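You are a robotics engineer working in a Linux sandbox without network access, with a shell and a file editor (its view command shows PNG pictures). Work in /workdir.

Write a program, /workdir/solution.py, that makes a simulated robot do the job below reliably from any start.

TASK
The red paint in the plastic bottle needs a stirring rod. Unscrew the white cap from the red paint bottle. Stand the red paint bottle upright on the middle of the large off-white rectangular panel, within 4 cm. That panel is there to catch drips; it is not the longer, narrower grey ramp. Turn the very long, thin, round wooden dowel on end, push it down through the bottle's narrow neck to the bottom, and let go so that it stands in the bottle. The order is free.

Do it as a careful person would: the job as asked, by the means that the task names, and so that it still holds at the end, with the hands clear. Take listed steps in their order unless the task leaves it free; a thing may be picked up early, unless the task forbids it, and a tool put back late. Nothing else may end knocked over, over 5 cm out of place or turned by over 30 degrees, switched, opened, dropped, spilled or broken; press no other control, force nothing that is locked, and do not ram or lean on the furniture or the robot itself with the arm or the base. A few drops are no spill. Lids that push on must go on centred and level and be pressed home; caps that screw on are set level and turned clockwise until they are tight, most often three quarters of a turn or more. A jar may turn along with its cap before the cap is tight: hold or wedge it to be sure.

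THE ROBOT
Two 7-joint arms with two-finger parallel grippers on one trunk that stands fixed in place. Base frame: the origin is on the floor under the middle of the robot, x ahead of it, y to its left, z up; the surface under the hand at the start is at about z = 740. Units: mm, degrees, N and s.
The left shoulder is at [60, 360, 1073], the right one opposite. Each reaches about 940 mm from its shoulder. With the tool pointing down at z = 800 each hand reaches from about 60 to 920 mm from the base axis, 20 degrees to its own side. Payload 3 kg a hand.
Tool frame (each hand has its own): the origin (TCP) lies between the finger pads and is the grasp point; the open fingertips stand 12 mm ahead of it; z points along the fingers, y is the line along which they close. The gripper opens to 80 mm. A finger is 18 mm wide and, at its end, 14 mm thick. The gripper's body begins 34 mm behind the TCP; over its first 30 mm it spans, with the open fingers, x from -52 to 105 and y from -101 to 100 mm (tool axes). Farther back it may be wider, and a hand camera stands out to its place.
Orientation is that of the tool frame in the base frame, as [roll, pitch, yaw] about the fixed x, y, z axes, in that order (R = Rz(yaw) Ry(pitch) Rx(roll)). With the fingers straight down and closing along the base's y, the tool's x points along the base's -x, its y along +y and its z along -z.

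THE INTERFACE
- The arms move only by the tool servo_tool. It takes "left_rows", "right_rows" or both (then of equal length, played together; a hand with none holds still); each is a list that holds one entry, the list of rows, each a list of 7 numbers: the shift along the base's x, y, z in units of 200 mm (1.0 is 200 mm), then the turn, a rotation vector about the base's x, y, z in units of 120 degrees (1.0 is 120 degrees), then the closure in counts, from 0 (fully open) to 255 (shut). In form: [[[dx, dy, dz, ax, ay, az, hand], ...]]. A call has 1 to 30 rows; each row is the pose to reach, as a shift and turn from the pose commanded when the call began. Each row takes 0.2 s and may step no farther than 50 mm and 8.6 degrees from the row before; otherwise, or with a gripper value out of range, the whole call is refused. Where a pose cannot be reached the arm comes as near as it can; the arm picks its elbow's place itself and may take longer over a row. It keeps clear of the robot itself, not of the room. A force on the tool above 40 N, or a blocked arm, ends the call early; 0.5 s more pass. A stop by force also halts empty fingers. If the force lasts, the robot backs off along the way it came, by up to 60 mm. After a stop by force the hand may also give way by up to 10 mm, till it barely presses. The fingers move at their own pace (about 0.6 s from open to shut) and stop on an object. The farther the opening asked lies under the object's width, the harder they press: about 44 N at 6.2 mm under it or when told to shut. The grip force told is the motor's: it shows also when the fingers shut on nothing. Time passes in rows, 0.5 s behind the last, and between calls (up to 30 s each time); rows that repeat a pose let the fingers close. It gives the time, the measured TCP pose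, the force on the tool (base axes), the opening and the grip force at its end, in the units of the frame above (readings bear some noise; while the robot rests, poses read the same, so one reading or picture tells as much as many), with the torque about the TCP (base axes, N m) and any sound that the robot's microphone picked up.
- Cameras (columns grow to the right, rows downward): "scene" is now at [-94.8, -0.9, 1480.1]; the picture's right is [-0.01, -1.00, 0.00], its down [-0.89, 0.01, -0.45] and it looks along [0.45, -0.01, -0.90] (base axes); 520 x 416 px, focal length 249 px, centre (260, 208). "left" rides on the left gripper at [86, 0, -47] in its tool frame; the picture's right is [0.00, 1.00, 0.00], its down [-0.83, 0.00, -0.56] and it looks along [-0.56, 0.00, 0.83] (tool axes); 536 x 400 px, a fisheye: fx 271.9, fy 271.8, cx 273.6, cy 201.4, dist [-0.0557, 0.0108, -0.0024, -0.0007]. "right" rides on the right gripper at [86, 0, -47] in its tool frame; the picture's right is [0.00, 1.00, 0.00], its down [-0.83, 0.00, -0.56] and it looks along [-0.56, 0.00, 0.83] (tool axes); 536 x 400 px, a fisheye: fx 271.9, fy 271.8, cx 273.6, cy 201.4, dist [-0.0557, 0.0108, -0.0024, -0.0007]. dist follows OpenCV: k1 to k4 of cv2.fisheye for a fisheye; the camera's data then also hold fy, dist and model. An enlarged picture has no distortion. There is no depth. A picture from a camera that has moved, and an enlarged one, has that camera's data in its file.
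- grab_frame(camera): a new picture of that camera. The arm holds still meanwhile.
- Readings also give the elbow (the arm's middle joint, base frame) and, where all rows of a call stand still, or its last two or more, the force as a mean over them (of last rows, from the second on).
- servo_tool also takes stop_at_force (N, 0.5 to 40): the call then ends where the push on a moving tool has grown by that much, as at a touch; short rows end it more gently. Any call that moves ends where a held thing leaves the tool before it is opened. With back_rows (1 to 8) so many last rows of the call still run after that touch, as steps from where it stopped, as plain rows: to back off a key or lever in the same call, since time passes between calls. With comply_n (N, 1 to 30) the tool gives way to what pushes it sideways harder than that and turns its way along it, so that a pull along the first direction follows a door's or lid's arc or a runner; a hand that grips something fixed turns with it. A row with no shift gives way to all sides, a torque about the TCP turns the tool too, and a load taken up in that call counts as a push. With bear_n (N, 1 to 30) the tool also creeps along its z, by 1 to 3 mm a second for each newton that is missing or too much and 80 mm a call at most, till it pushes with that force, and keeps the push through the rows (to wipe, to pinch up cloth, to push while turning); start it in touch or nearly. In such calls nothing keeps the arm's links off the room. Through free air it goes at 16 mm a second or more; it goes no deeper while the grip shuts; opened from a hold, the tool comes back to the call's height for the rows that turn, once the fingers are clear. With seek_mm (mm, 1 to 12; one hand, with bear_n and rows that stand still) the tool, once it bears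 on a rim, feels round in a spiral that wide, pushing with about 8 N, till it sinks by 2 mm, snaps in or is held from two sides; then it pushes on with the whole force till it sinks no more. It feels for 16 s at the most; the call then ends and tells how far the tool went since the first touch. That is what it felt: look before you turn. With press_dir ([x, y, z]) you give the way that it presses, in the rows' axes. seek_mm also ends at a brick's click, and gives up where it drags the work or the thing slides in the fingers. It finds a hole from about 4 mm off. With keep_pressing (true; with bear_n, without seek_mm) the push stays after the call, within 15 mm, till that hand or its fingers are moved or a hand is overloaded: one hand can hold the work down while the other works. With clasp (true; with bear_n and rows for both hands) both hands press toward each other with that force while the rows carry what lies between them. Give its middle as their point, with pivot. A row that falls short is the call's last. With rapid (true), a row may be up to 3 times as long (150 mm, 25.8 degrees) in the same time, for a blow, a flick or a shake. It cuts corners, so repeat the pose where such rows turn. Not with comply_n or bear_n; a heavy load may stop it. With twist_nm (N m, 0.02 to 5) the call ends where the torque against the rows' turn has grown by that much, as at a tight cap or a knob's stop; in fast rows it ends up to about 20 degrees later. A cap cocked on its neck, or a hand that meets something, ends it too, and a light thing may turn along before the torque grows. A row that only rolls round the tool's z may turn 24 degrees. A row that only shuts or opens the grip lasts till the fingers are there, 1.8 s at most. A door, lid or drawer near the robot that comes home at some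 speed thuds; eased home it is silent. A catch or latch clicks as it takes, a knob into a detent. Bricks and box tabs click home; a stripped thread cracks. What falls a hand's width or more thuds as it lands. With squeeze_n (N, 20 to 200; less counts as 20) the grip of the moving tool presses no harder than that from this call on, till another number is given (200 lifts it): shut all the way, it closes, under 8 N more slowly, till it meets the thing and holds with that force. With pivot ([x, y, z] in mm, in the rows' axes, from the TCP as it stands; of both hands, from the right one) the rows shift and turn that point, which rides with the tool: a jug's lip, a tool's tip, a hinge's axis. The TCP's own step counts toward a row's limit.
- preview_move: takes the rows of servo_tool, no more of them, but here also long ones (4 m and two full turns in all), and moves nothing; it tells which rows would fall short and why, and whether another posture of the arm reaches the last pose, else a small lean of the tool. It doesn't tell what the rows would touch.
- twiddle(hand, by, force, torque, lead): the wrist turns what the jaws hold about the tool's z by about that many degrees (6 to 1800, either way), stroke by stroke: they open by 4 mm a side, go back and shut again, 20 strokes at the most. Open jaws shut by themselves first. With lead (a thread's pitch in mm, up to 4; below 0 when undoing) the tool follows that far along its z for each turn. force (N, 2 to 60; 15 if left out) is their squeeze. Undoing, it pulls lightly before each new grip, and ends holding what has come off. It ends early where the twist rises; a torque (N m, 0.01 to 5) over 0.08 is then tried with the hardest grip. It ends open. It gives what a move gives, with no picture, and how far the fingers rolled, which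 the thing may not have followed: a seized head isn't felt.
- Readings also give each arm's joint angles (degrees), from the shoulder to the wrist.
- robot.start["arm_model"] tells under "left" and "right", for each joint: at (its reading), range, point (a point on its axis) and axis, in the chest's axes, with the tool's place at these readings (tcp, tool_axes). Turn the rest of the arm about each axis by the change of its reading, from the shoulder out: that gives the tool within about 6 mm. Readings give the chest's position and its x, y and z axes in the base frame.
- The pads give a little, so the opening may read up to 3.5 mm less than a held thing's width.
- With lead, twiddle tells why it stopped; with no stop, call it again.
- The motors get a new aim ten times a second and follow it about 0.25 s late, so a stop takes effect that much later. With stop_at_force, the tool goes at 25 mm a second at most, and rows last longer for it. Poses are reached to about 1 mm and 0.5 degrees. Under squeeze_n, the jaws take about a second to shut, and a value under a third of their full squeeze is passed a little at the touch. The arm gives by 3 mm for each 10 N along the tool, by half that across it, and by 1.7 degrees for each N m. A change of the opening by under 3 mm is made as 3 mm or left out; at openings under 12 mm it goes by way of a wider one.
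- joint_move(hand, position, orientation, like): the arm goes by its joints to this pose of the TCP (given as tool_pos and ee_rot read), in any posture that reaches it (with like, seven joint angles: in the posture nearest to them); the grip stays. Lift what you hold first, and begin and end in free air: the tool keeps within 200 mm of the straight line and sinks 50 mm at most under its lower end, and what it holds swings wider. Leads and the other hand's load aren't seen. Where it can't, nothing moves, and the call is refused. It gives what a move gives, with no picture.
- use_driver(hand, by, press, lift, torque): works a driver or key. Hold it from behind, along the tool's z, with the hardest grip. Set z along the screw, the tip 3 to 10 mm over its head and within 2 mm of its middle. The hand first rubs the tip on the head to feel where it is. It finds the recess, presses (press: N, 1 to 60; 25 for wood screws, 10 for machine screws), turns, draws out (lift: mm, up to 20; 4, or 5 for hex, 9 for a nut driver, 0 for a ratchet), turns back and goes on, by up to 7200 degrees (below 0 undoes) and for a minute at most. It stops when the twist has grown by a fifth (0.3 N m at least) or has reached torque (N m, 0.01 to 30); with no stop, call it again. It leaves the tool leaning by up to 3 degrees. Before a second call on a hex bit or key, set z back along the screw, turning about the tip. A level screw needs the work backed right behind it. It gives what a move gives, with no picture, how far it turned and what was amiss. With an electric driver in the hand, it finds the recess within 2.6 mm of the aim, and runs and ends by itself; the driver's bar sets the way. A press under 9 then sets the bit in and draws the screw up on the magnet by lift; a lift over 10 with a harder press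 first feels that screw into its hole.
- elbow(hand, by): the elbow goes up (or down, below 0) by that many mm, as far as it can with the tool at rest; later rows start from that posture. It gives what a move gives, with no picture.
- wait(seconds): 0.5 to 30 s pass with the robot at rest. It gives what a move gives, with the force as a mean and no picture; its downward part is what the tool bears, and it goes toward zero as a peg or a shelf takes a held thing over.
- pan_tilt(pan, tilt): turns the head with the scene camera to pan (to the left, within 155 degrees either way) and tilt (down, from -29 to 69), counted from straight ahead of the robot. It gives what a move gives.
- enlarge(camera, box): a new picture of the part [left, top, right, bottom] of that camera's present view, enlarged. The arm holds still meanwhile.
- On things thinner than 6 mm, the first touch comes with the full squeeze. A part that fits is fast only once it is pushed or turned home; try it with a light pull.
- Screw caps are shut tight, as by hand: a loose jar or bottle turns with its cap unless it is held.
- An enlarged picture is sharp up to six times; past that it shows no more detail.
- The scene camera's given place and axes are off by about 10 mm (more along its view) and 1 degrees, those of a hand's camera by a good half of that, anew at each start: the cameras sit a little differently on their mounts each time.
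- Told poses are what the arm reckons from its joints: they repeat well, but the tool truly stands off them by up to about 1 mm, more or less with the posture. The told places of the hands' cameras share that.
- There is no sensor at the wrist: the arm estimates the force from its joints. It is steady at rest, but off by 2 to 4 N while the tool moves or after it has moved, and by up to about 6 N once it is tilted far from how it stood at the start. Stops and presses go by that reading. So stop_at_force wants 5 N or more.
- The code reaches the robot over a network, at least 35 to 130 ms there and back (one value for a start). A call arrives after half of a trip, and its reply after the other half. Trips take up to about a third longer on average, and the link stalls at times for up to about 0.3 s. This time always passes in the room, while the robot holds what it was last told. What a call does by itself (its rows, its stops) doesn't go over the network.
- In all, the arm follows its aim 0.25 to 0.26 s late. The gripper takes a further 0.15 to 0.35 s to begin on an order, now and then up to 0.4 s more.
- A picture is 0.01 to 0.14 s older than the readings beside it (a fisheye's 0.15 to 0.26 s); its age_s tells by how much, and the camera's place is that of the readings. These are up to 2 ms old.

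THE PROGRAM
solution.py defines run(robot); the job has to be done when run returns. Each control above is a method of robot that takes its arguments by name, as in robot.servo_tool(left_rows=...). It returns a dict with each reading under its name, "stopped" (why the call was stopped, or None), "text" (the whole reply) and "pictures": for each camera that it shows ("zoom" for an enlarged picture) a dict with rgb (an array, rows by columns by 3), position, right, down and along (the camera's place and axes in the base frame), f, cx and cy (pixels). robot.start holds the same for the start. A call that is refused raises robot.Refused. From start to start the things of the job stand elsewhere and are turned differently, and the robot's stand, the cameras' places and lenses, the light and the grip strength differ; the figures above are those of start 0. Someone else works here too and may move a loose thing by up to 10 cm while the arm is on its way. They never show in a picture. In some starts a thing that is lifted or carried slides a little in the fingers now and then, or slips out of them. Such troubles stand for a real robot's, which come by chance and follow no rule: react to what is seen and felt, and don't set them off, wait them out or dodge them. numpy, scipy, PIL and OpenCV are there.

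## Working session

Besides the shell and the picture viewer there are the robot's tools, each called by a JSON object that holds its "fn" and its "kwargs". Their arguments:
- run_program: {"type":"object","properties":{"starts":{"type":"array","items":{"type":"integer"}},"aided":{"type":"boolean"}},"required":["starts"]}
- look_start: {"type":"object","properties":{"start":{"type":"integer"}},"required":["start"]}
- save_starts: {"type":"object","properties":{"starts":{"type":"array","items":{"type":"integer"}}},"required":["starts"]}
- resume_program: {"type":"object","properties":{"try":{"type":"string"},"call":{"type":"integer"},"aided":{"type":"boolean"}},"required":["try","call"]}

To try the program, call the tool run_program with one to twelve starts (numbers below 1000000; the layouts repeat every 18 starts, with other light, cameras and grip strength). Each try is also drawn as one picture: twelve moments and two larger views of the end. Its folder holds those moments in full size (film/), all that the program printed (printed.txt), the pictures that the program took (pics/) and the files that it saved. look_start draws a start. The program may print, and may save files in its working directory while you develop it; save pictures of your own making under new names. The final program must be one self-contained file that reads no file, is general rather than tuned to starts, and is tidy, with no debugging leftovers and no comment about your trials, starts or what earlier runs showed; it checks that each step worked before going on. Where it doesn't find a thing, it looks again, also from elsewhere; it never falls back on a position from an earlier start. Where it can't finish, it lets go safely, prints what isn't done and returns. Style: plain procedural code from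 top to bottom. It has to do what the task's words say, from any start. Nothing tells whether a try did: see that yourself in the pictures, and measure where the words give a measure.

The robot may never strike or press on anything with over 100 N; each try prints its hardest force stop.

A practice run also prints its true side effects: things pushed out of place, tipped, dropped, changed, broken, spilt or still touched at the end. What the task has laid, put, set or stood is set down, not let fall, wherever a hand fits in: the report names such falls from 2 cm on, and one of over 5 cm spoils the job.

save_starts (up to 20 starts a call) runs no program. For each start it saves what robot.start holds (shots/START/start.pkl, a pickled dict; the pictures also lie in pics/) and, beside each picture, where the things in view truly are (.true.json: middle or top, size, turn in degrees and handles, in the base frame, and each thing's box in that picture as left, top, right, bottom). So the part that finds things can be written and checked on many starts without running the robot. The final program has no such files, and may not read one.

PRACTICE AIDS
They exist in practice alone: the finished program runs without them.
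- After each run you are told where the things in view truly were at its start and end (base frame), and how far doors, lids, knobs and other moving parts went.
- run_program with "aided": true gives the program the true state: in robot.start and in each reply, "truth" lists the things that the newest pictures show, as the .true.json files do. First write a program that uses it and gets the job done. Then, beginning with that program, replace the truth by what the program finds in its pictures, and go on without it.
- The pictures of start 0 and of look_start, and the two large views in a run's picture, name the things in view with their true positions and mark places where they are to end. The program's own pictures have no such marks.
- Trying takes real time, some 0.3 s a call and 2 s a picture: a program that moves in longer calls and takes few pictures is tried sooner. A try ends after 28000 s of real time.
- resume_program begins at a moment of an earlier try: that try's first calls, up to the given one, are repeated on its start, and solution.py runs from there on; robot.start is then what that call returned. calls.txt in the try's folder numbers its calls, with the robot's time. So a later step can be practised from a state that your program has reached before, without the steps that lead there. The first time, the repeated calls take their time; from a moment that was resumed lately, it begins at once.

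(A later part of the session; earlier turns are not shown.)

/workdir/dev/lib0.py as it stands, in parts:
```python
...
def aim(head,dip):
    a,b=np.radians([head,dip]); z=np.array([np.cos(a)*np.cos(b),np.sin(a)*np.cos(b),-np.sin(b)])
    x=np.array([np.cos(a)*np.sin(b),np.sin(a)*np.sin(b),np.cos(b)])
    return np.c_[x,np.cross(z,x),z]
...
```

{"fn": "run_program", "kwargs": {"starts": [1,4,13,15], "aided": true}}

```text
start 1: the program ran to its end; ended at 126 s after 121 calls; force stops 0; side effects: none; picture: runs/012_start1/film.png
truly, at the start (base frame, mm): red paint bottle middle [334.0, -14.0, 806.0], turned 152.0 degrees; spare floor panel middle [465.0, 433.0, 744.0], turned -65.0 degrees; wooden dowel middle [400.0, -222.0, 742.0], turned -30.0 degrees; lid middle [334.0, -14.0, 862.0], turned 152.0 degrees; paint brush middle [714.0, 291.0, 745.0], turned 5.0 degrees; spare wheel middle [620.0, -245.0, 751.0], turned -90.0 degrees; paint stirrer middle [741.0, 334.0, 744.0], turned -10.0 degrees; model timber middle [685.0, -138.0, 747.0], turned -85.0 degrees; model timber middle [700.0, -160.0, 747.0], turned -86.0 degrees; model skip middle [630.0, 5.0, 763.0], turned 0.0 degrees
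truly, at the end (base frame, mm): red paint bottle middle [465.0, 433.0, 814.0], turned 152.0 degrees; spare floor panel middle [465.0, 433.0, 744.0], turned -65.0 degrees; wooden dowel middle [465.0, 439.0, 892.0], turned -179.0 degrees; lid middle [350.0, -80.0, 754.0], turned 38.0 degrees; loading ramp middle [620.0, 677.0, 746.0], turned -90.0 degrees; stray screw middle [582.0, -57.0, 742.0], turned -106.0 degrees; plywood bracket blank middle [725.0, 605.0, 742.0], turned -103.0 degrees; model skip middle [630.0, 5.0, 763.0], turned 0.0 degrees; spare wheel middle [620.0, -245.0, 751.0], turned -90.0 degrees; model timber middle [685.0, -138.0, 747.0], turned -85.0 degrees; sanding block middle [780.0, 515.0, 753.0], turned -2.0 degrees; model timber middle [700.0, -160.0, 747.0], turned -86.0 degrees; red bracket blank middle [762.0, 678.0, 742.0], turned -66.0 degrees; model timber middle [710.0, -75.0, 747.0], turned -104.0 degrees; white bracket blank middle [725.0, 750.0, 742.0], turned -90.0 degrees; paint stirrer middle [741.0, 334.0, 744.0], turned -10.0 degrees
truly, parts that move: near cab door turns from 0 (shut) to 80 (open) degrees: 0 at the start, 0 to 0 on the way, 0 at the end; far cab door turns from 0 (shut) to 80 (open) degrees: 0 at the start, 0 to 0 on the way, 0 at the end; truck front wheels turns from 0 (shut) to 360 (open) degrees: -0 at the start, -0 to -0 on the way, -0 at the end
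cap_grip 13.3 inhand [-0.2 -0.1 60.3] tilt 0 yaw 152.0 gap 29.0
cap_lift 14.7 inhand [-0.1  0.1 59.7] tilt 0 yaw 152.0 gap 29.0
cap_carry 16.6 inhand [-0.6  0.1 60. ] tilt 0 yaw 152.0 gap 29.0
cap_set 20.3 inhand [-0.5 -0.8 59.3] tilt 0 yaw 152.0 gap 29.0
side_grip 36.9 inhand [8.7 0.  0. ] tilt 0 yaw 152.0 gap 63.1
strokes 4
lid_up 64.2 inhand [0.  0.2 7. ] tilt 0 yaw 73.0 gap 28.8
lid_over 66.1 inhand [0.3 0.  6.9] tilt 0 yaw 38.0 gap 28.8
lid_low 67.7 inhand [-0.3  0.3  6.9] tilt 0 yaw 38.0 gap 28.8
lid_left 73.3  MOVED cap [350. -80. 772.]->[350.0, -80.0, 754.0] yaw 38.0
dowel_grip 83.0 inhand [-60.6  -0.    9.7] tilt 90 yaw -30.0 gap 3.8
dowel_lift 84.4 inhand [-60.3   0.4  10.4] tilt 90 yaw -30.0 gap 3.8
dowel_turn 86.6 inhand [-60.7   0.5   9.7] tilt 90 yaw -90.0 gap 3.8
dowel_turn 89.6 inhand [-60.3   0.1  10.2] tilt 80 yaw -180.0 gap 3.8
dowel_up 92.4 inhand [-60.5  -0.1   9.7] tilt 0 yaw -180.0 gap 3.8
dowel_near 93.5  MOVED dow [ 411.  -80. 1029.]->[411.0, -9.0, 1029.0] yaw -180.0
dowel_near 93.5 inhand [-60.8   0.7  10.6] tilt 0 yaw -180.0 gap 3.8
dowel_over 94.5  MOVED dow [ 411.   -9. 1029.]->[410.0, 29.0, 1025.0] yaw -180.0
dowel_over 94.5 inhand [-61.   -0.3   9.6] tilt 0 yaw -180.0 gap 3.8
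dowel_in 104.6 inhand [-60.7  -0.8   9.8] tilt 0 yaw -180.0 gap 3.8
dowel_free 107.8  MOVED dow [410.  30. 884.]->[405.0, 29.0, 884.0] yaw 180.0
carry 109.3 inhand [8.5 0.4 0.3] tilt 0 yaw 152.0 gap 63.1
carry 110.9 inhand [ 8.8 -0.   0.3] tilt 0 yaw 152.0 gap 63.1
carry 112.5 inhand [8.1 0.1 0.6] tilt 0 yaw 152.0 gap 63.1
carry 114.1 inhand [8.  0.9 0.5] tilt 0 yaw 152.0 gap 63.1
carry 115.7 inhand [ 8.7 -0.   0.3] tilt 0 yaw 152.0 gap 63.1
carry 117.3 inhand [8.  0.1 0.5] tilt 0 yaw 152.0 gap 63.1
carry 118.9 inhand [8.8 0.1 0.2] tilt 0 yaw 152.0 gap 63.1
set 122.2 inhand [8.9 0.6 0.5] tilt 0 yaw 152.0 gap 63.1
END {'name': 'red paint bottle', 'centre': [465.0, 433.0, 814.0], 'size': [64.0, 64.0, 133.0], 'yaw': 152.0, 'tilt': 0, 'foot_top_z': [748.0, 881.0]} [465.0, 433.0, 744.0] [465.0, 439.0, 892.0]

start 4: the program ran to its end; ended at 127 s after 122 calls; force stops 0; side effects: none; picture: runs/012_start4/film.png
truly, at the start (base frame, mm): red paint bottle middle [567.0, -95.0, 806.0], turned 23.0 degrees; spare floor panel middle [435.0, 119.0, 744.0], turned -74.0 degrees; wooden dowel middle [450.0, -272.0, 742.0], turned -30.0 degrees; lid middle [567.0, -95.0, 862.0], turned 23.0 degrees; near cab door middle [375.0, -595.0, 899.0], turned to 0.0 degrees (shut 0.0, open 80.0); far cab door middle [549.0, -595.0, 899.0], turned to 0.0 degrees (shut 0.0, open 80.0); yellow duster middle [773.0, 106.0, 740.0], its own corners [[673.0, 210.0, 741.0], [667.0, 12.0, 741.0], [866.0, 6.0, 742.0], [872.0, 203.0, 741.0]], 100% lying open; paint brush middle [764.0, 241.0, 745.0], turned 5.0 degrees; model skip middle [680.0, -45.0, 763.0], turned 0.0 degrees; cup of nuts middle [805.0, -35.0, 770.0], turned -90.0 degrees; paint stirrer middle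 [791.0, 284.0, 744.0], turned -10.0 degrees; spare wheel middle [670.0, -295.0, 751.0], turned -90.0 degrees; model truck middle [462.0, -807.0, 885.0], turned -90.0 degrees; green battery middle [680.0, -400.0, 750.0], turned -86.0 degrees; orange battery middle [910.0, 40.0, 750.0], turned -96.0 degrees; truck front wheels middle [462.0, -615.0, 783.0], turned to -0.0 degrees (shut 0.0, open 360.0)
truly, at the end (base frame, mm): red paint bottle middle [436.0, 98.0, 814.0], turned 22.0 degrees; spare floor panel middle [436.0, 99.0, 744.0], turned -74.0 degrees; wooden dowel middle [435.0, 104.0, 892.0], turned -179.0 degrees; lid middle [401.0, -131.0, 754.0], turned -93.0 degrees; stray screw middle [632.0, -107.0, 742.0], turned -106.0 degrees; model skip middle [680.0, -45.0, 763.0], turned 0.0 degrees; spare wheel middle [670.0, -295.0, 751.0], turned -90.0 degrees; model timber middle [735.0, -188.0, 747.0], turned -85.0 degrees; model timber middle [750.0, -210.0, 747.0], turned -86.0 degrees; model timber middle [760.0, -125.0, 747.0], turned -104.0 degrees; paint brush middle [764.0, 241.0, 745.0], turned 5.0 degrees; yellow duster middle [773.0, 106.0, 740.0], its own corners [[673.0, 210.0, 741.0], [667.0, 12.0, 741.0], [866.0, 6.0, 742.0], [872.0, 203.0, 741.0]], 100% lying open; green battery middle [680.0, -400.0, 750.0], turned -86.0 degrees; paint stirrer middle [791.0, 284.0, 744.0], turned -10.0 degrees; model pallet middle [775.0, -305.0, 745.0], turned -99.0 degrees; cup of nuts middle [805.0, -35.0, 770.0], turned -90.0 degrees
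truly, parts that move: near cab door turns from 0 (shut) to 80 (open) degrees: 0 at the start, 0 to 0 on the way, 0 at the end; far cab door turns from 0 (shut) to 80 (open) degrees: 0 at the start, 0 to 0 on the way, 0 at the end; truck front wheels turns from 0 (shut) to 360 (open) degrees: -0 at the start, -0 to -0 on the way, -0 at the end
cap_grip 13.5 inhand [-0.6  0.3 58.9] tilt 0 yaw 23.0 gap 29.0
cap_lift 14.9 inhand [-0.7 -0.1 58.7] tilt 0 yaw 23.0 gap 29.0
cap_carry 16.6 inhand [-0.2  0.1 59.1] tilt 0 yaw 23.0 gap 29.0
cap_carry 18.2 inhand [-0.5  0.3 59.6] tilt 0 yaw 23.0 gap 29.0
cap_set 21.9 inhand [-0.2  0.4 58.8] tilt 0 yaw 23.0 gap 29.0
side_grip 39.4 inhand [ 7.4  0.3 -0.9] tilt 0 yaw 23.0 gap 62.7 MOVED pan [435. 119. 744.]->[435.0, 99.0, 744.0] yaw -74.0
strokes 4
lid_up 67.2 inhand [ 0.9 -0.5  6.5] tilt 0 yaw -58.0 gap 29.0
lid_over 69.1 inhand [-0.2 -0.6  6. ] tilt 0 yaw -93.0 gap 29.0
lid_low 70.8 inhand [ 0.8 -0.   6. ] tilt 0 yaw -93.0 gap 29.0
lid_left 76.3  MOVED cap [ 400. -131.  774.]->[401.0, -131.0, 754.0] yaw -93.0
dowel_low 80.9  MOVED dow [ 450. -272.  742.]->[475.0, -325.0, 742.0] yaw -30.0
dowel_above 83.1  MOVED dow [ 475. -325.  742.]->[480.0, -335.0, 742.0] yaw -30.0
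dowel_grip 88.9 inhand [-59.9  -0.1   9.2] tilt 90 yaw -30.0 gap 4.0
dowel_lift 90.4 inhand [-60.   -0.    8.9] tilt 90 yaw -30.0 gap 4.0
dowel_turn 92.6 inhand [-60.5  -0.2   9.6] tilt 90 yaw -90.0 gap 4.0
dowel_turn 95.7 inhand [-58.5   0.9   8.8] tilt 80 yaw -180.0 gap 4.0
dowel_up 98.5 inhand [-60.    0.8   9.3] tilt 0 yaw -180.0 gap 4.0
dowel_near 99.7  MOVED dow [ 461. -131. 1031.]->[460.0, -60.0, 1031.0] yaw 180.0
dowel_near 99.7 inhand [-59.1   0.7   9.1] tilt 0 yaw 180.0 gap 4.0
dowel_over 101.1  MOVED dow [ 460.  -61. 1031.]->[459.0, -20.0, 1027.0] yaw 180.0
dowel_over 101.1 inhand [-58.9  -0.1   9.9] tilt 0 yaw 180.0 gap 4.0
dowel_in 111.2 inhand [-58.9   0.8   9.2] tilt 0 yaw 180.0 gap 4.0
dowel_free 114.5  MOVED dow [460. -21. 885.]->[453.0, -23.0, 885.0] yaw 180.0
carry 116.1 inhand [ 6.5  0.  -1.1] tilt 0 yaw 22.0 gap 62.7
carry 117.8 inhand [ 6.9  0.  -1.2] tilt 0 yaw 22.0 gap 62.7
carry 119.4 inhand [ 7.8 -0.2 -1.6] tilt 0 yaw 22.0 gap 62.7
set 122.8 inhand [ 7.5 -0.4 -1.5] tilt 0 yaw 22.0 gap 62.7
end 127.0  MOVED dow [437.  91. 892.]->[435.0, 104.0, 892.0] yaw -179.0
END {'name': 'red paint bottle', 'centre': [436.0, 98.0, 814.0], 'size': [64.0, 64.0, 133.0], 'yaw': 22.0, 'tilt': 0, 'foot_top_z': [748.0, 881.0]} [436.0, 99.0, 744.0] [435.0, 104.0, 892.0]

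start 13: the program ran to its end; ended at 120 s after 111 calls; force stops 0; side effects: none; picture: runs/012_start13/film.png
truly, at the start (base frame, mm): red paint bottle middle [512.0, 330.0, 806.0], turned -118.0 degrees; spare floor panel middle [479.0, 492.0, 744.0], turned -139.0 degrees; wooden dowel middle [500.0, -172.0, 742.0], turned -30.0 degrees; model skip middle [730.0, 55.0, 763.0], turned 0.0 degrees; lid middle [512.0, 330.0, 862.0], turned -118.0 degrees; model timber middle [785.0, -88.0, 747.0], turned -85.0 degrees; model timber middle [810.0, -25.0, 747.0], turned -104.0 degrees; cup of nuts middle [855.0, 65.0, 770.0], turned -90.0 degrees; model timber middle [800.0, -110.0, 747.0], turned -86.0 degrees; spare wheel middle [720.0, -195.0, 751.0], turned -90.0 degrees
truly, at the end (base frame, mm): red paint bottle middle [477.0, 446.0, 814.0], turned -121.0 degrees; spare floor panel middle [479.0, 492.0, 744.0], turned -139.0 degrees; wooden dowel middle [586.0, 181.0, 742.0], turned -21.0 degrees; lid middle [477.0, 446.0, 870.0], turned -121.0 degrees; model skip middle [730.0, 55.0, 763.0], turned 0.0 degrees; loading ramp middle [720.0, 727.0, 746.0], turned -90.0 degrees; yellow duster middle [823.0, 206.0, 740.0], its own corners [[723.0, 310.0, 741.0], [717.0, 112.0, 741.0], [916.0, 106.0, 742.0], [922.0, 303.0, 741.0]], 100% lying open; plywood bracket blank middle [825.0, 655.0, 742.0], turned -103.0 degrees; cup of nuts middle [855.0, 65.0, 770.0], turned -90.0 degrees; model timber middle [810.0, -25.0, 747.0], turned -104.0 degrees; paint brush middle [814.0, 341.0, 745.0], turned 5.0 degrees; model timber middle [785.0, -88.0, 747.0], turned -85.0 degrees; sanding block middle [880.0, 565.0, 753.0], turned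 -2.0 degrees; white bracket blank middle [825.0, 800.0, 742.0], turned -90.0 degrees; red bracket blank middle [862.0, 728.0, 742.0], turned -66.0 degrees
truly, parts that move: near cab door turns from 0 (shut) to 80 (open) degrees: 0 at the start, 0 to 0 on the way, 0 at the end; far cab door turns from 0 (shut) to 80 (open) degrees: 0 at the start, 0 to 0 on the way, 0 at the end; truck front wheels turns from 0 (shut) to 360 (open) degrees: -0 at the start, -0 to -0 on the way, -0 at the end
.2, -0.1, 1.1] gap 0.0 q -17 4 29 144 -4 31 -29 stopped in row 6 (left hand): the held thing left the tool; the commanded pose is now the measured one
cap_carry 17.1 inhand [19.4 29.4 85.1] tilt 0 yaw -120.0 gap 0.0
cap_carry 18.9 inhand [79.2 88.7 85.5] tilt 0 yaw -120.0 gap 0.0
cap_carry 20.9 inhand [131.3 142.2  85.2] tilt 0 yaw -120.0 gap 0.0
cap_carry 22.7 inhand [183.9 195.1  84.6] tilt 0 yaw -120.0 gap 0.0
cap_set 26.6 inhand [183.8 195.2  54. ] tilt 0 yaw -120.0 gap 0.0
  TEXT ['right hand out of reach, approached as far as the arm can: row 12 (row 12: the arm would meet the other arm; short by 26.0 mm and 5.0 degrees)']
side_grip 50.9 inhand [ 9.4 -0.2 16.4] tilt 7 yaw -125.0 gap 61.2
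strokes 1
lid_up 55.7 inhand [-14.6 -18.2  49. ] tilt 14 yaw -126.0 gap 0.0 MOVED bot [520. 287. 809.]->[519.0, 281.0, 810.0] yaw -126.0
lid_over 57.9 inhand [-136.9  -56.7   46.4] tilt 14 yaw -126.0 gap 0.0
lid_low 59.6 inhand [-135.3  -57.6  -79.6] tilt 14 yaw -126.0 gap 0.0
dowel_low 71.7  MOVED dow [ 500. -172.  742.]->[533.0, -122.0, 742.0] yaw -30.0
dowel_grip 79.7 inhand [-85.4   0.    9.1] tilt 90 yaw -35.0 gap 3.8
dowel_lift 81.2 inhand [-85.6  -0.2   9.8] tilt 90 yaw -35.0 gap 3.8
dowel_turn 83.8 inhand [-85.4  -0.1   9.5] tilt 90 yaw -90.0 gap 3.8
dowel_turn 86.9 inhand [-84.6  -0.7  12.3] tilt 79 yaw -180.0 gap 3.8
dowel_up 89.8 inhand [-86.    0.4  11.7] tilt 1 yaw -180.0 gap 3.8
dowel_near 91.1  MOVED dow [ 518.  190. 1004.]->[518.0, 261.0, 1004.0] yaw -180.0
dowel_near 91.1 inhand [-85.8  -0.7  12.2] tilt 1 yaw -180.0 gap 3.8
dowel_over 92.3  MOVED dow [ 518.  260. 1004.]->[518.0, 288.0, 1000.0] yaw -178.0
dowel_over 92.3 inhand [-85.4  -1.1   2.6] tilt 6 yaw -178.0 gap 3.8
dowel_in 101.9 inhand [-79.4   0.1 -20.5] tilt 22 yaw -180.0 gap 3.8
dowel_free 105.4  MOVED dow [519. 266. 871.]->[586.0, 181.0, 742.0] yaw -21.0
carry 107.1 inhand [10.8 -0.2 17.3] tilt 12 yaw -125.0 gap 60.4
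carry 108.8 inhand [10.4  0.4 16.8] tilt 12 yaw -125.0 gap 60.4
carry 110.5 inhand [10.  -0.7 16.8] tilt 12 yaw -125.0 gap 60.4
carry 112.2 inhand [10.2 -0.  16.5] tilt 12 yaw -125.0 gap 60.4
set 115.8 inhand [10.7 -0.5 16.8] tilt 12 yaw -125.0 gap 60.0
end 120.0  MOVED bot [480. 475. 818.]->[477.0, 446.0, 814.0] yaw -121.0 MOVED cap [480. 486. 873.]->[477.0, 446.0, 870.0] yaw -121.0
END {'name': 'red paint bottle', 'centre': [477.0, 446.0, 814.0], 'size': [64.0, 64.0, 133.0], 'yaw': -121.0, 'tilt': 0, 'foot_top_z': [748.0, 881.0]} [479.0, 492.0, 744.0] [586.0, 181.0, 742.0]

start 15: the program ran to its end; ended at 129 s after 125 calls; force stops 0; side effects: none; picture: runs/012_start15/film.png
truly, at the start (base frame, mm): red paint bottle middle [630.0, -131.0, 806.0], turned 89.0 degrees; spare floor panel middle [464.0, 434.0, 744.0], turned -109.0 degrees; wooden dowel middle [500.0, -272.0, 742.0], turned -30.0 degrees; far cab door middle [599.0, -595.0, 899.0], turned to 0.0 degrees (shut 0.0, open 80.0); lid middle [630.0, -131.0, 862.0], turned 89.0 degrees; near cab door middle [425.0, -595.0, 899.0], turned to 0.0 degrees (shut 0.0, open 80.0); model truck middle [512.0, -807.0, 885.0], turned -90.0 degrees; spare wheel middle [720.0, -295.0, 751.0], turned -90.0 degrees; green battery middle [730.0, -400.0, 750.0], turned -86.0 degrees; truck front wheels middle [512.0, -615.0, 783.0], turned to -0.0 degrees (shut 0.0, open 360.0); model pallet middle [825.0, -305.0, 745.0], turned -99.0 degrees
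truly, at the end (base frame, mm): red paint bottle middle [472.0, 438.0, 814.0], turned 94.0 degrees; spare floor panel middle [464.0, 434.0, 744.0], turned -109.0 degrees; wooden dowel middle [479.0, 439.0, 892.0], turned -176.0 degrees; lid middle [451.0, -79.0, 754.0], turned -27.0 degrees; stray screw middle [664.0, 493.0, 742.0], turned -111.0 degrees; model skip middle [730.0, -45.0, 763.0], turned 0.0 degrees; loading ramp middle [720.0, 627.0, 746.0], turned -90.0 degrees; spare wheel middle [720.0, -295.0, 751.0], turned -90.0 degrees; model timber middle [785.0, -188.0, 747.0], turned -85.0 degrees; model timber middle [810.0, -125.0, 747.0], turned -104.0 degrees; model timber middle [800.0, -210.0, 747.0], turned -86.0 degrees; plywood bracket blank middle [825.0, 555.0, 742.0], turned -103.0 degrees; cup of nuts middle [855.0, -35.0, 770.0], turned -90.0 degrees; green battery middle [730.0, -400.0, 750.0], turned -86.0 degrees; white bracket blank middle [825.0, 700.0, 742.0], turned -90.0 degrees; model pallet middle [825.0, -305.0, 745.0], turned -99.0 degrees
truly, parts that move: far cab door turns from 0 (shut) to 80 (open) degrees: 0 at the start, 0 to 0 on the way, 0 at the end; near cab door turns from 0 (shut) to 80 (open) degrees: 0 at the start, 0 to 0 on the way, 0 at the end; truck front wheels turns from 0 (shut) to 360 (open) degrees: -0 at the start, -0 to -0 on the way, -0 at the end
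cap_grip 13.2 inhand [ 0.3 -1.  59.7] tilt 0 yaw 89.0 gap 28.5
cap_lift 14.6 inhand [-0.1 -1.2 59.7] tilt 0 yaw 89.0 gap 28.5
cap_carry 16.2 inhand [ 0.1 -0.5 60.1] tilt 0 yaw 89.0 gap 28.5
cap_carry 17.9 inhand [ 0.3 -0.2 60.6] tilt 0 yaw 89.0 gap 28.5
cap_carry 19.5 inhand [-0.5 -0.5 60.1] tilt 0 yaw 89.0 gap 28.5
cap_set 23.1 inhand [-0.4 -0.4 59.5] tilt 0 yaw 89.0 gap 28.5
side_grip 39.7 inhand [ 8.9 -0.  -0. ] tilt 0 yaw 89.0 gap 63.2
strokes 4
lid_up 68.2 inhand [ 0.7 -1.2  5.7] tilt 0 yaw 8.0 gap 29.0
lid_over 70.2 inhand [ 0.4 -1.1  6.2] tilt 0 yaw -27.0 gap 29.0
lid_low 71.8 inhand [-0.2 -1.3  6.8] tilt 0 yaw -27.0 gap 29.0
lid_left 77.2  MOVED cap [452. -79. 773.]->[451.0, -79.0, 754.0] yaw -27.0
dowel_grip 85.2 inhand [-59.7  -1.   11.8] tilt 90 yaw -30.0 gap 3.8
dowel_lift 86.6 inhand [-60.4  -1.3  10.6] tilt 90 yaw -30.0 gap 3.8
dowel_turn 88.8 inhand [-61.3  -0.4  11.8] tilt 90 yaw -90.0 gap 3.8
dowel_turn 91.8 inhand [-60.8   1.   12.2] tilt 79 yaw -180.0 gap 3.8
dowel_up 94.7 inhand [-60.5   1.2  12.3] tilt 1 yaw 180.0 gap 3.8
dowel_near 95.8  MOVED dow [ 512.  -77. 1030.]->[512.0, -7.0, 1030.0] yaw 180.0
dowel_near 95.8 inhand [-60.3   1.4  12.6] tilt 1 yaw 180.0 gap 3.8
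dowel_over 96.9  MOVED dow [ 512.   -7. 1030.]->[511.0, 30.0, 1025.0] yaw 180.0
dowel_over 96.9 inhand [-60.7   0.5  12. ] tilt 1 yaw 180.0 gap 3.8
dowel_in 107.0 inhand [-61.    0.7  11.7] tilt 1 yaw 180.0 gap 3.8
dowel_free 110.2  MOVED dow [511.  30. 884.]->[517.0, 32.0, 884.0] yaw -180.0
carry 111.8 inhand [8.6 0.3 0.7] tilt 1 yaw 89.0 gap 63.2
carry 113.4 inhand [8.2 0.  0.1] tilt 1 yaw 89.0 gap 63.2
carry 115.0 inhand [ 8.5 -0.5  0.4] tilt 0 yaw 89.0 gap 63.2
carry 116.6 inhand [ 8.2  0.4 -0.3] tilt 0 yaw 89.0 gap 63.2
carry 118.2 inhand [8.2 0.4 0.2] tilt 1 yaw 89.0 gap 63.2
carry 119.8 inhand [ 8.4 -0.4 -0.1] tilt 0 yaw 89.0 gap 63.2
carry 121.4 inhand [ 5.4 -0.4 -1.4] tilt 0 yaw 87.0 gap 63.0
set 124.5 inhand [ 6.1  0.1 -1.4] tilt 0 yaw 87.0 gap 63.0
end 128.6  MOVED bot [464. 436. 815.]->[472.0, 438.0, 814.0] yaw 94.0 MOVED dow [458. 436. 892.]->[479.0, 439.0, 892.0] yaw -176.0
END {'name': 'red paint bottle', 'centre': [472.0, 438.0, 814.0], 'size': [64.0, 64.0, 133.0], 'yaw': 94.0, 'tilt': 0, 'foot_top_z': [748.0, 881.0]} [464.0, 434.0, 744.0] [479.0, 439.0, 892.0]
```

```bash
cd /workdir
python3 -c "
import pickle,numpy as np
from PIL import Image
rows=[]
for s in (1,4,15):
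    L=pickle.load(open(f'runs/012_start{s}/log.pkl','rb'))
    ims=[]
    for tag,cam in [('survey','left'),('survey','right'),('side_near','left'),('dowel_over','scene')]:
        e=[e for e in L if e['tag']==tag and e['cam']==cam][0]
        im=Image.fromarray(e['pic']['rgb']); im.thumbnail((400,300)); c=Image.new('RGB',(400,300)); c.paste(im); ims.append(np.array(c))
    rows.append(np.hstack(ims))
Image.fromarray(np.vstack(rows)).save('/tmp/m.png')
"
```

```text
(no output)
```

View /tmp/m.png

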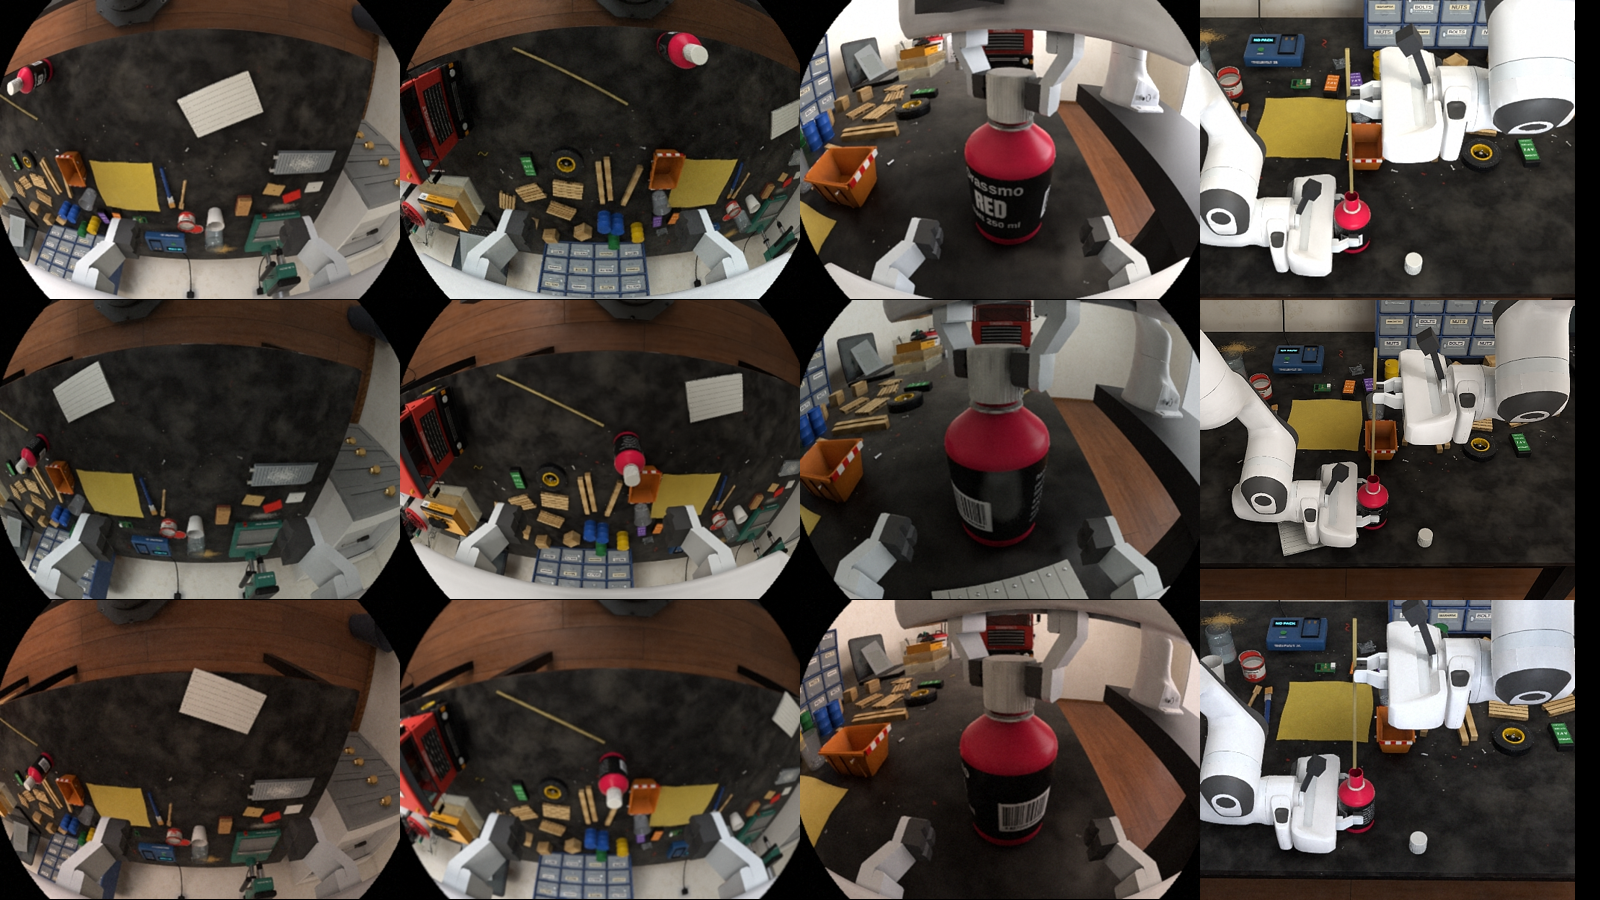

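```bash
cd /workdir/dev; cat > stat.py <<'EOF'
import pickle,json,numpy as np,cv2
def project(pic,pts):
    d=(np.asarray(pts,float)-pic['position'])@np.array([pic['right'],pic['down'],pic['along']]).T
    x,y,z=d[...,0],d[...,1],d[...,2]
    if pic.get('model')=='fisheye':
        r=np.hypot(x,y)+1e-9; t=np.arctan2(r,z); k=pic['dist']
        s=t*(1+t**2*(k[0]+t**2*(k[1]+t**2*(k[2]+t**2*k[3]))))/r
    else: s=1/np.maximum(z,1e-6)
    return np.stack([pic['cx']+pic['f']*s*x,pic['cy']+pic.get('fy',pic['f'])*s*y],-1)
def samp(pic,P,r=2,best=None):
    u,v=project(pic,P).round().astype(int)
    h,w=pic['rgb'].shape[:2]
    if not(r+3<u<w-r-3 and r+3<v<h-r-3): return None
    a=pic['rgb'][v-r:v+r+1,u-r:u+r+1].reshape(-1,3).astype(float)
    if best is not None: return a[np.argsort(a@best)[-5:]].mean(0)
    return np.median(a,0)
np.set_printoptions(precision=2,suppress=True,linewidth=170)
out={}
for s in range(18):
    d=pickle.load(open(f'../shots/{s}/start.pkl','rb'))
    T={t['name']:t for t in json.load(open(f'../shots/{s}/pics/000_scene.true.json'))['things']}
    D=np.array(T['wooden dowel']['centre']); o=D-[450,-222,742]
    for c,p in d['pictures'].items():
        tab=[samp(p,o+[x,y,740],3) for x in range(400,620,30) for y in range(-350,600,40)]
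        tab=np.array([t for t in tab if t is not None and t.max()>8]); t=np.median(tab,0)
        out.setdefault('table abs',[]).append(t); out.setdefault('table hue',[]).append(t/t.mean())
        for n,P,r,b in [('panel',T['spare floor panel']['centre'],3,None),('cap',np.array(T['lid']['centre'])+[0,0,10],3,[0,1,1]),('red',np.array(T['lid']['centre'])+[0,0,-35],7,[1,-2,0]),('dowel',D,6,[1,1,-1]),('duster',o+[773,156,740],3,None),('ramp',o+[670,640,748],2,None),('floor',o+[280,0,740],3,None),('truck',o+[462,-560,1000],2,None)]:
            v=samp(p,P,r,b)
            if v is not None and v.max()>10: out.setdefault(n+' rel',[]).append(v/t); out.setdefault(n+' abs',[]).append(v)
for k,v in out.items():
    print(k,len(v),*np.percentile(v,[5,50,95],axis=0))
EOF
mv stat.py st1.py; python3 st1.py
```

```text
table abs 54 [28.15 25.32 22.  ] [32. 29. 26.] [40.   36.   33.35]
table hue 54 [1.03 0.98 0.85] [1.1 1.  0.9] [1.15 1.03 0.96]
panel rel 49 [4.36 4.68 4.8 ] [5.08 5.41 5.57] [5.73 6.12 6.34]
panel abs 49 [143.4 133.8 121.4] [167. 164. 152.] [204.2 202.6 185. ]
cap rel 50 [5.24 5.46 5.46] [6.45 6.87 7.15] [7.34 8.02 8.63]
cap abs 50 [153.74 152.28 142.85] [209.3 201.3 189.5] [255.   254.51 246.29]
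red rel 49 [3.96 0.58 1.39] [5.61 0.87 2.08] [6.52 1.07 2.4 ]
red abs 49 [122.84  15.48  35.52] [182.   25.   54.4] [231.68  36.04  73.4 ]
dowel rel 50 [2.95 2.86 2.31] [3.81 3.64 2.87] [4.72 5.   4.54]
dowel abs 50 [96.29 85.19 60.52] [121.6 109.5  78.2] [150.22 131.35 102.41]
duster rel 54 [3.88 3.53 1.42] [4.43 4.   1.67] [5.2  4.76 2.18]
duster abs 54 [116.65  96.3   36.  ] [147.5 122.   45. ] [173.35 146.35  62.  ]
ramp rel 43 [2.53 2.75 2.96] [3.45 3.72 3.92] [4.06 4.36 4.56]
ramp abs 43 [76.3 72.1 66.5] [110. 106. 102.] [146.9 140.  134.5]
floor rel 27 [1.59 1.05 0.64] [1.78 1.21 0.77] [3.54 2.54 1.96]
floor abs 27 [46.6 27.  14.3] [56. 36. 22.] [144.   97.   66.8]
truck rel 16 [5.25 2.15 2.25] [6.94 7.33 7.59] [7.66 8.26 8.68]
truck abs 16 [159.5   63.25  56.5 ] [217.  203.  186.5] [255.   254.25 240.5 ]
```

```bash
cd /workdir/dev; cat > p0_head.py <<'EOF'
"""Open the red paint bottle, stand the dowel in it and put it on the off-white panel.

The right hand brings the closed bottle to a clear spot that both arms reach. There the left hand
holds its body from the side while the right unscrews the cap, sets it down, and pushes the dowel
in. The left hand then carries the bottle to the panel.

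Units are mm and degrees, in the base frame. A hand's attitude is a heading and a dip: dip 90 has the
fingers straight down with the camera toward the heading, dip 0 has them level with the camera on top.
"""
import cv2
import numpy as np
from scipy.spatial.transform import Rotation

BENCH = 740.0
PANEL_LENGTH, PANEL_WIDTH, PANEL_THICKNESS = 160.0, 100.0, 8.0
DOWEL_LENGTH, DOWEL_RADIUS = 281.0, 2.5
BODY_RADIUS, SHOULDER, MOUTH, CAP_TOP = 32.0, 88.0, 133.0, 136.0   # heights count from the bottle's base

# The bottle from the base up, as cones: (height, radius, height, radius, look).
OTHER, RED, WHITE = 0, 1, 2
OPEN_BOTTLE = [(0, 32, 9, 32, RED), (9, 32, 75, 32, OTHER), (75, 32, 84, 32, RED), (84, 32, 103, 13, RED),
               (103, 15, 105.5, 15, OTHER), (105.5, 12, MOUTH, 12, RED)]
CLOSED_BOTTLE = OPEN_BOTTLE[:4] + [(103, 15, CAP_TOP, 15, WHITE)]

# The part of the bench that is searched: x from, x to, y from, y to.
AREA = (200.0, 920.0, -640.0, 860.0)
MAP_STEP = 4.0
UP = np.array([0.0, 0.0, 1.0])
EOF
cat > p1_vision.py <<'EOF'


# ---------------------------------------------------------------- pictures

def point(xy, z):
    return np.array([xy[0], xy[1], z], float)


def toward(heading):
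    return np.array([np.cos(np.radians(heading)), np.sin(np.radians(heading))])


def distance(a, b):
    """Distance over the bench, heights aside."""
    return float(np.hypot(a[0] - b[0], a[1] - b[1]))


def ramp(value, low, high):
    return np.clip((value - low) / (high - low), 0, 1)


def project(pic, points):
    """Pixel (column, row) of points of the base frame."""
    axes = np.array([pic["right"], pic["down"], pic["along"]])
    x, y, z = np.moveaxis((np.asarray(points, float) - pic["position"]) @ axes.T, -1, 0)
    if pic.get("model") == "fisheye":
        off_axis = np.hypot(x, y) + 1e-9
        angle = np.arctan2(off_axis, z)
        capped = np.minimum(angle, 1.3)
        scale = angle * np.polyval([*pic["dist"][::-1], 1], capped ** 2) / off_axis
    else:
        scale = 1 / np.maximum(z, 1.0)
    return np.stack([pic["cx"] + pic["f"] * scale * x, pic["cy"] + pic.get("fy", pic["f"]) * scale * y], -1)


def sample(pic, layer, points):
    """Values of a layer of the picture at a 2-D array of points; 0 where they are out of view."""
    return cv2.remap(layer, project(pic, points).astype(np.float32), None, cv2.INTER_LINEAR)


def grid(z, step):
    """The searched area as an array of points at height z; rows go with x, columns with y."""
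    x, y = np.meshgrid(np.arange(AREA[0], AREA[1], step), np.arange(AREA[2], AREA[3], step), indexing="ij")
    return np.dstack([x, y, np.full_like(x, z)])


def add_colours(pic):
    """Adds layers from 0 to 1 that tell how much each pixel looks like each material."""
    rgb = cv2.GaussianBlur(pic["rgb"].astype(np.float32), (0, 0), 0.7)
    r, g, b = np.moveaxis(rgb, -1, 0)
    value = rgb.mean(2)
    rows, columns = np.indices(value.shape)
    seen = np.ones(value.shape, bool)
    if pic.get("model") == "fisheye":
        seen = np.hypot(columns - pic["cx"], rows - pic["cy"]) < 0.94 * pic["f"]
    dull = seen & (r < 1.5 * b + 4) & (b < 1.2 * r + 4) & (value < 75)
    bench = float(np.median(value[dull])) if dull.sum() > 500 else 30.0
    pic["smooth"] = rgb
    pic["seen"] = seen.astype(np.float32)
    pic["red"] = ramp((r - 1.6 * g) / (r + 25), 0.1, 0.35) * ramp((b - g) / (r + 25), -0.01, 0.05)
    pic["white"] = ramp(rgb.min(2) / bench, 2.2, 3.2) * ramp(rgb.min(2) / (rgb.max(2) + 1), 0.6, 0.72)
    pic["wood"] = ramp(g / bench, 1.5, 2.3) * ramp((g - b) / (g + 10), 0.1, 0.18) * ramp(g / (r + 1), 0.66, 0.74)
    pic["bare"] = (seen & (value < 2.3 * bench) & (r < 1.6 * b + 3) & (rgb.max(2) < 1.25 * r + 4)).astype(np.float32)
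    return pic


def fill_hull(image, pixels, value):
    hull = cv2.convexHull(np.round(np.clip(pixels, -2000, 2000) * 16).astype(np.int32))
    cv2.fillConvexPoly(image, hull, value, cv2.LINE_8, 4)


def climb(score, start, steps, halvings):
    """Pattern search for the highest score; steps holds the directions to try, at full size."""
    best, top = np.array(start, float), score(np.array(start, float))
    for size in 0.5 ** np.arange(halvings + 1):
        for _ in range(25):
            before = top
            for step in steps:
                for trial in (best + size * step, best - size * step):
                    value = score(trial)
                    if value > top:
                        best, top = trial, value
                        break
            if top == before:
                break
    return best, top


# ---------------------------------------------------------------- finding the bottle

def draw_bottle(pic, base, shape, lean=(0, 0), margin=0.0):
    """The bottle as the camera would see it: an image of RED, WHITE, and OTHER elsewhere.

    lean is the tilt toward x and y, about the shoulder. With a margin the whole outline is filled."""
    turn = Rotation.from_rotvec([-lean[1], lean[0], 0], degrees=True).as_matrix()
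    angles = np.linspace(0, 2 * np.pi, 36, endpoint=False)
    circle = np.c_[np.cos(angles), np.sin(angles), 0 * angles]
    image = np.zeros(pic["red"].shape, np.uint8)
    for low, low_radius, high, high_radius, look in shape:
        rims = np.r_[circle * (low_radius + margin) + (low - SHOULDER) * UP,
                     circle * (high_radius + margin) + (high - SHOULDER) * UP]
        fill_hull(image, project(pic, rims @ turn.T + base + SHOULDER * UP), 1 if margin else look)
    return image


def fit_bottle(pic, base, shape, height=False, lean=False):
    """Moves the bottle's drawing onto the picture. Returns its base, its lean and a match up to 1."""
    evidence = {RED: 2 * pic["red"] - 1, WHITE: 2 * pic["white"] - 1}

    def score(guess):
        image = draw_bottle(pic, guess[:3], shape, guess[3:])
        return sum(cv2.sumElems(cv2.bitwise_and(layer, layer, mask=cv2.compare(image, look, cv2.CMP_EQ)))[0]
                   for look, layer in evidence.items())

    steps = list(4 * np.eye(5)[:2])
    if height:
        sight = base + SHOULDER * UP - pic["position"]
        steps += [4 * np.eye(5)[2], np.r_[6 * sight / np.linalg.norm(sight), 0, 0]]
    if lean:
        steps += list(4 * np.eye(5)[3:])
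    best, top = climb(score, np.r_[base, 0, 0], steps, 4)
    area = np.count_nonzero(draw_bottle(pic, best[:3], shape, best[3:]))
    return best[:3], best[3:], top / max(area, 150)


def find_bottle(pic, shape, base_height=BENCH):
    """The base of the standing bottle anywhere in the picture, or None."""
    step = 3.0
    points = grid(base_height + SHOULDER, step)
    red = (sample(pic, pic["red"], points) > 0.5).astype(np.uint8)
    red = cv2.morphologyEx(red, cv2.MORPH_OPEN, np.ones((3, 3), np.uint8))
    count, labels, stats, _ = cv2.connectedComponentsWithStats(red)
    best, top = None, 0.5
    for blob in range(1, count):
        if 800 < stats[blob, cv2.CC_STAT_AREA] * step ** 2 < 9000:
            base, _, match = fit_bottle(pic, point(points[labels == blob].mean(0), base_height), shape)
            if match > top:
                best, top = base, match
    return best


# ---------------------------------------------------------------- finding the panel

def find_panel(pic, hidden):
    """The panel's middle and heading, or None. hidden marks pixels where something may cover it."""
    known = pic["seen"] * (hidden == 0)
    points = grid(BENCH + PANEL_THICKNESS, MAP_STEP)
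    evidence = sample(pic, (2 * pic["white"] - 1) * known, points)
    known = sample(pic, known, points)
    x, y = np.mgrid[-27:28, -27:28] * MAP_STEP
    best, top = None, 0.3
    for heading in range(0, 180, 4):
        c, s = toward(heading)
        out = np.maximum(abs(c * x + s * y) - PANEL_LENGTH / 2, abs(c * y - s * x) - PANEL_WIDTH / 2)
        inside, around = ramp(-out, 0, MAP_STEP), ramp(out, 0, MAP_STEP) * (out < 14)
        template = (inside / inside.sum() - around / around.sum()).astype(np.float32) / 2
        score = cv2.filter2D(evidence, -1, template, borderType=cv2.BORDER_CONSTANT)
        cell = np.unravel_index(score.argmax(), score.shape)
        possible = cv2.filter2D(known, -1, abs(template), borderType=cv2.BORDER_CONSTANT)[cell]
        if score[cell] > max(top, 0.8 * possible):
            best, top = (points[cell][:2], heading), score[cell]
    return best


# ---------------------------------------------------------------- finding the dowel

def wooden_lines(pic, shortest):
    """Thin straight pieces of wood lying on the bench, each as its two ends."""
    step = 1.5
    points = grid(BENCH + DOWEL_RADIUS, step)
    rgb = sample(pic, pic["smooth"], points).astype(np.uint8)
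    stands_out = cv2.absdiff(rgb, cv2.medianBlur(rgb, 15)).max(2) > 18
    mask = stands_out & (sample(pic, pic["wood"] * pic["seen"], points) > 0.4)
    found = cv2.HoughLinesP(mask.astype(np.uint8), 1, np.pi / 360, int(0.4 * shortest / step),
                            minLineLength=0.5 * shortest / step, maxLineGap=8)
    cloud = points[mask][:, :2]
    lines = []
    for column_a, row_a, column_b, row_b in [] if found is None else found.reshape(-1, 4):
        a, b = points[row_a, column_a, :2], points[row_b, column_b, :2]
        for _ in range(4):
            middle, along = (a + b) / 2, (b - a) / np.linalg.norm(b - a)
            near = cloud[abs((cloud - middle) @ [-along[1], along[0]]) < 5]
            near = near[np.argsort((near - middle) @ along)]
            reach = (near - middle) @ along
            piece = np.r_[0, np.cumsum(np.diff(reach) > 14)]
            near = near[piece == piece[abs(reach).argmin()]]
            middle = near.mean(0)
            along = np.linalg.svd(near - middle, full_matrices=False)[2][0]
            reach = (near - middle) @ along
            a, b = middle + reach.min() * along, middle + reach.max() * along
            if distance(a, b) < 0.5 * shortest:
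                break
        if distance(a, b) >= shortest and 2 < len(near) * step ** 2 / distance(a, b) < 9.5:
            lines.append((a, b))
    return lines


def find_dowel(pic):
    """The two ends of the lying dowel, or None unless all of it shows."""
    lines = [line for line in wooden_lines(pic, DOWEL_LENGTH - 22) if distance(*line) < DOWEL_LENGTH + 22]
    return min(lines, key=lambda line: abs(distance(*line) - DOWEL_LENGTH), default=None)
EOF
cat > t1.py <<'EOF'
exec(open('p0_head.py').read()+open('p1_vision.py').read())
import pickle,json,time,sys
np.set_printoptions(precision=1,suppress=True,linewidth=170)
for s in range(18):
    d=pickle.load(open(f'../shots/{s}/start.pkl','rb'))
    T={t['name']:t for t in json.load(open(f'../shots/{s}/pics/000_scene.true.json'))['things']}
    line=f'{s:2d}'
    for c,p in d['pictures'].items():
        t0=time.time(); add_colours(p)
        b=find_bottle(p,CLOSED_BOTTLE); 
        hid=draw_bottle(p,b,CLOSED_BOTTLE,margin=4) if b is not None else np.zeros(p['red'].shape)
        P=find_panel(p,hid); D=find_dowel(p)
        f=lambda a,n:'  - ' if a is None else '%4.0f'%distance(a,T[n]['centre'])
        line+=f" |{c[0]} B{f(b,'lid')} P{f(P and P[0],'spare floor panel')} D{f(D and (D[0]+D[1])/2,'wooden dowel')} {distance(*D) if D else 0:3.0f} {time.time()-t0:.1f}s"
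    print(line)
EOF
python3 t1.py
```

```text
 0 |s B   8 P  13 D   9 282 0.7s |r B   5 P  19 D  -    0 0.7s |l B   8 P   8 D  -    0 0.7s
 1 |s B  13 P  15 D  15 282 0.6s |r B  -  P  14 D  -    0 0.4s |l B  -  P   8 D  -    0 0.7s
 2 |s B  13 P  13 D  19 277 0.8s |r B   9 P  -  D  -    0 0.7s |l B   2 P   4 D  -    0 0.7s
 3 |s B   9 P  10 D  12 280 0.6s |r B   9 P  19 D  13 284 0.7s |l B  13 P  10 D  -    0 0.6s
 4 |s B  -  P   9 D  -    0 0.6s |r B   7 P  11 D   7 277 0.6s |l B  18 P 829 D  -    0 0.6s
 5 |s B  21 P  25 D  22 281 0.8s |r B  12 P  15 D  13 284 0.6s |l B   1 P   4 D  -    0 0.6s
 6 |s B  22 P  13 D  -    0 0.7s |r B  11 P  28 D   7 279 0.7s |l B   3 P   6 D  -    0 0.7s
 7 |s B  40 P  45 D  40 278 0.6s |r B   6 P   6 D   6 287 0.7s |l B  11 P   5 D  -    0 0.7s
 8 |s B  22 P  30 D  24 281 0.8s |r B   3 P  -  D   4 284 0.6s |l B  10 P   6 D  -    0 0.7s
 9 |s B  14 P  -  D  16 274 0.6s |r B   6 P   4 D  16 288 0.7s |l B   1 P   5 D  -    0 0.6s
10 |s B  26 P  30 D  -    0 0.8s |r B   4 P   4 D   7 280 0.7s |l B  12 P   5 D  -    0 0.6s
11 |s B  14 P   9 D  -    0 0.8s |r B   4 P  11 D   6 285 0.7s |l B  21 P  11 D  -    0 0.6s
12 |s B  -  P  -  D  -    0 0.6s |r B   3 P  -  D   9 288 0.6s |l B   9 P   9 D  -    0 0.6s
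13 |s B   6 P   8 D  -    0 0.6s |r B   4 P  -  D  -    0 0.7s |l B   6 P   8 D  -    0 0.6s
14 |s B  21 P  31 D  -    0 0.7s |r B  10 P  -  D  -    0 0.6s |l B  14 P  14 D  -    0 0.6s
15 |s B  27 P  34 D  21 270 0.8s |r B   9 P  -  D   9 288 0.6s |l B   2 P   6 D  -    0 0.6s
16 |s B  24 P  32 D  -    0 0.6s |r B  -  P  -  D  -    0 0.4s |l B  11 P   6 D  -    0 0.7s
17 |s B  -  P   6 D  12 275 0.7s |r B  11 P  11 D  12 284 0.6s |l B   6 P   2 D  -    0 0.6s
```

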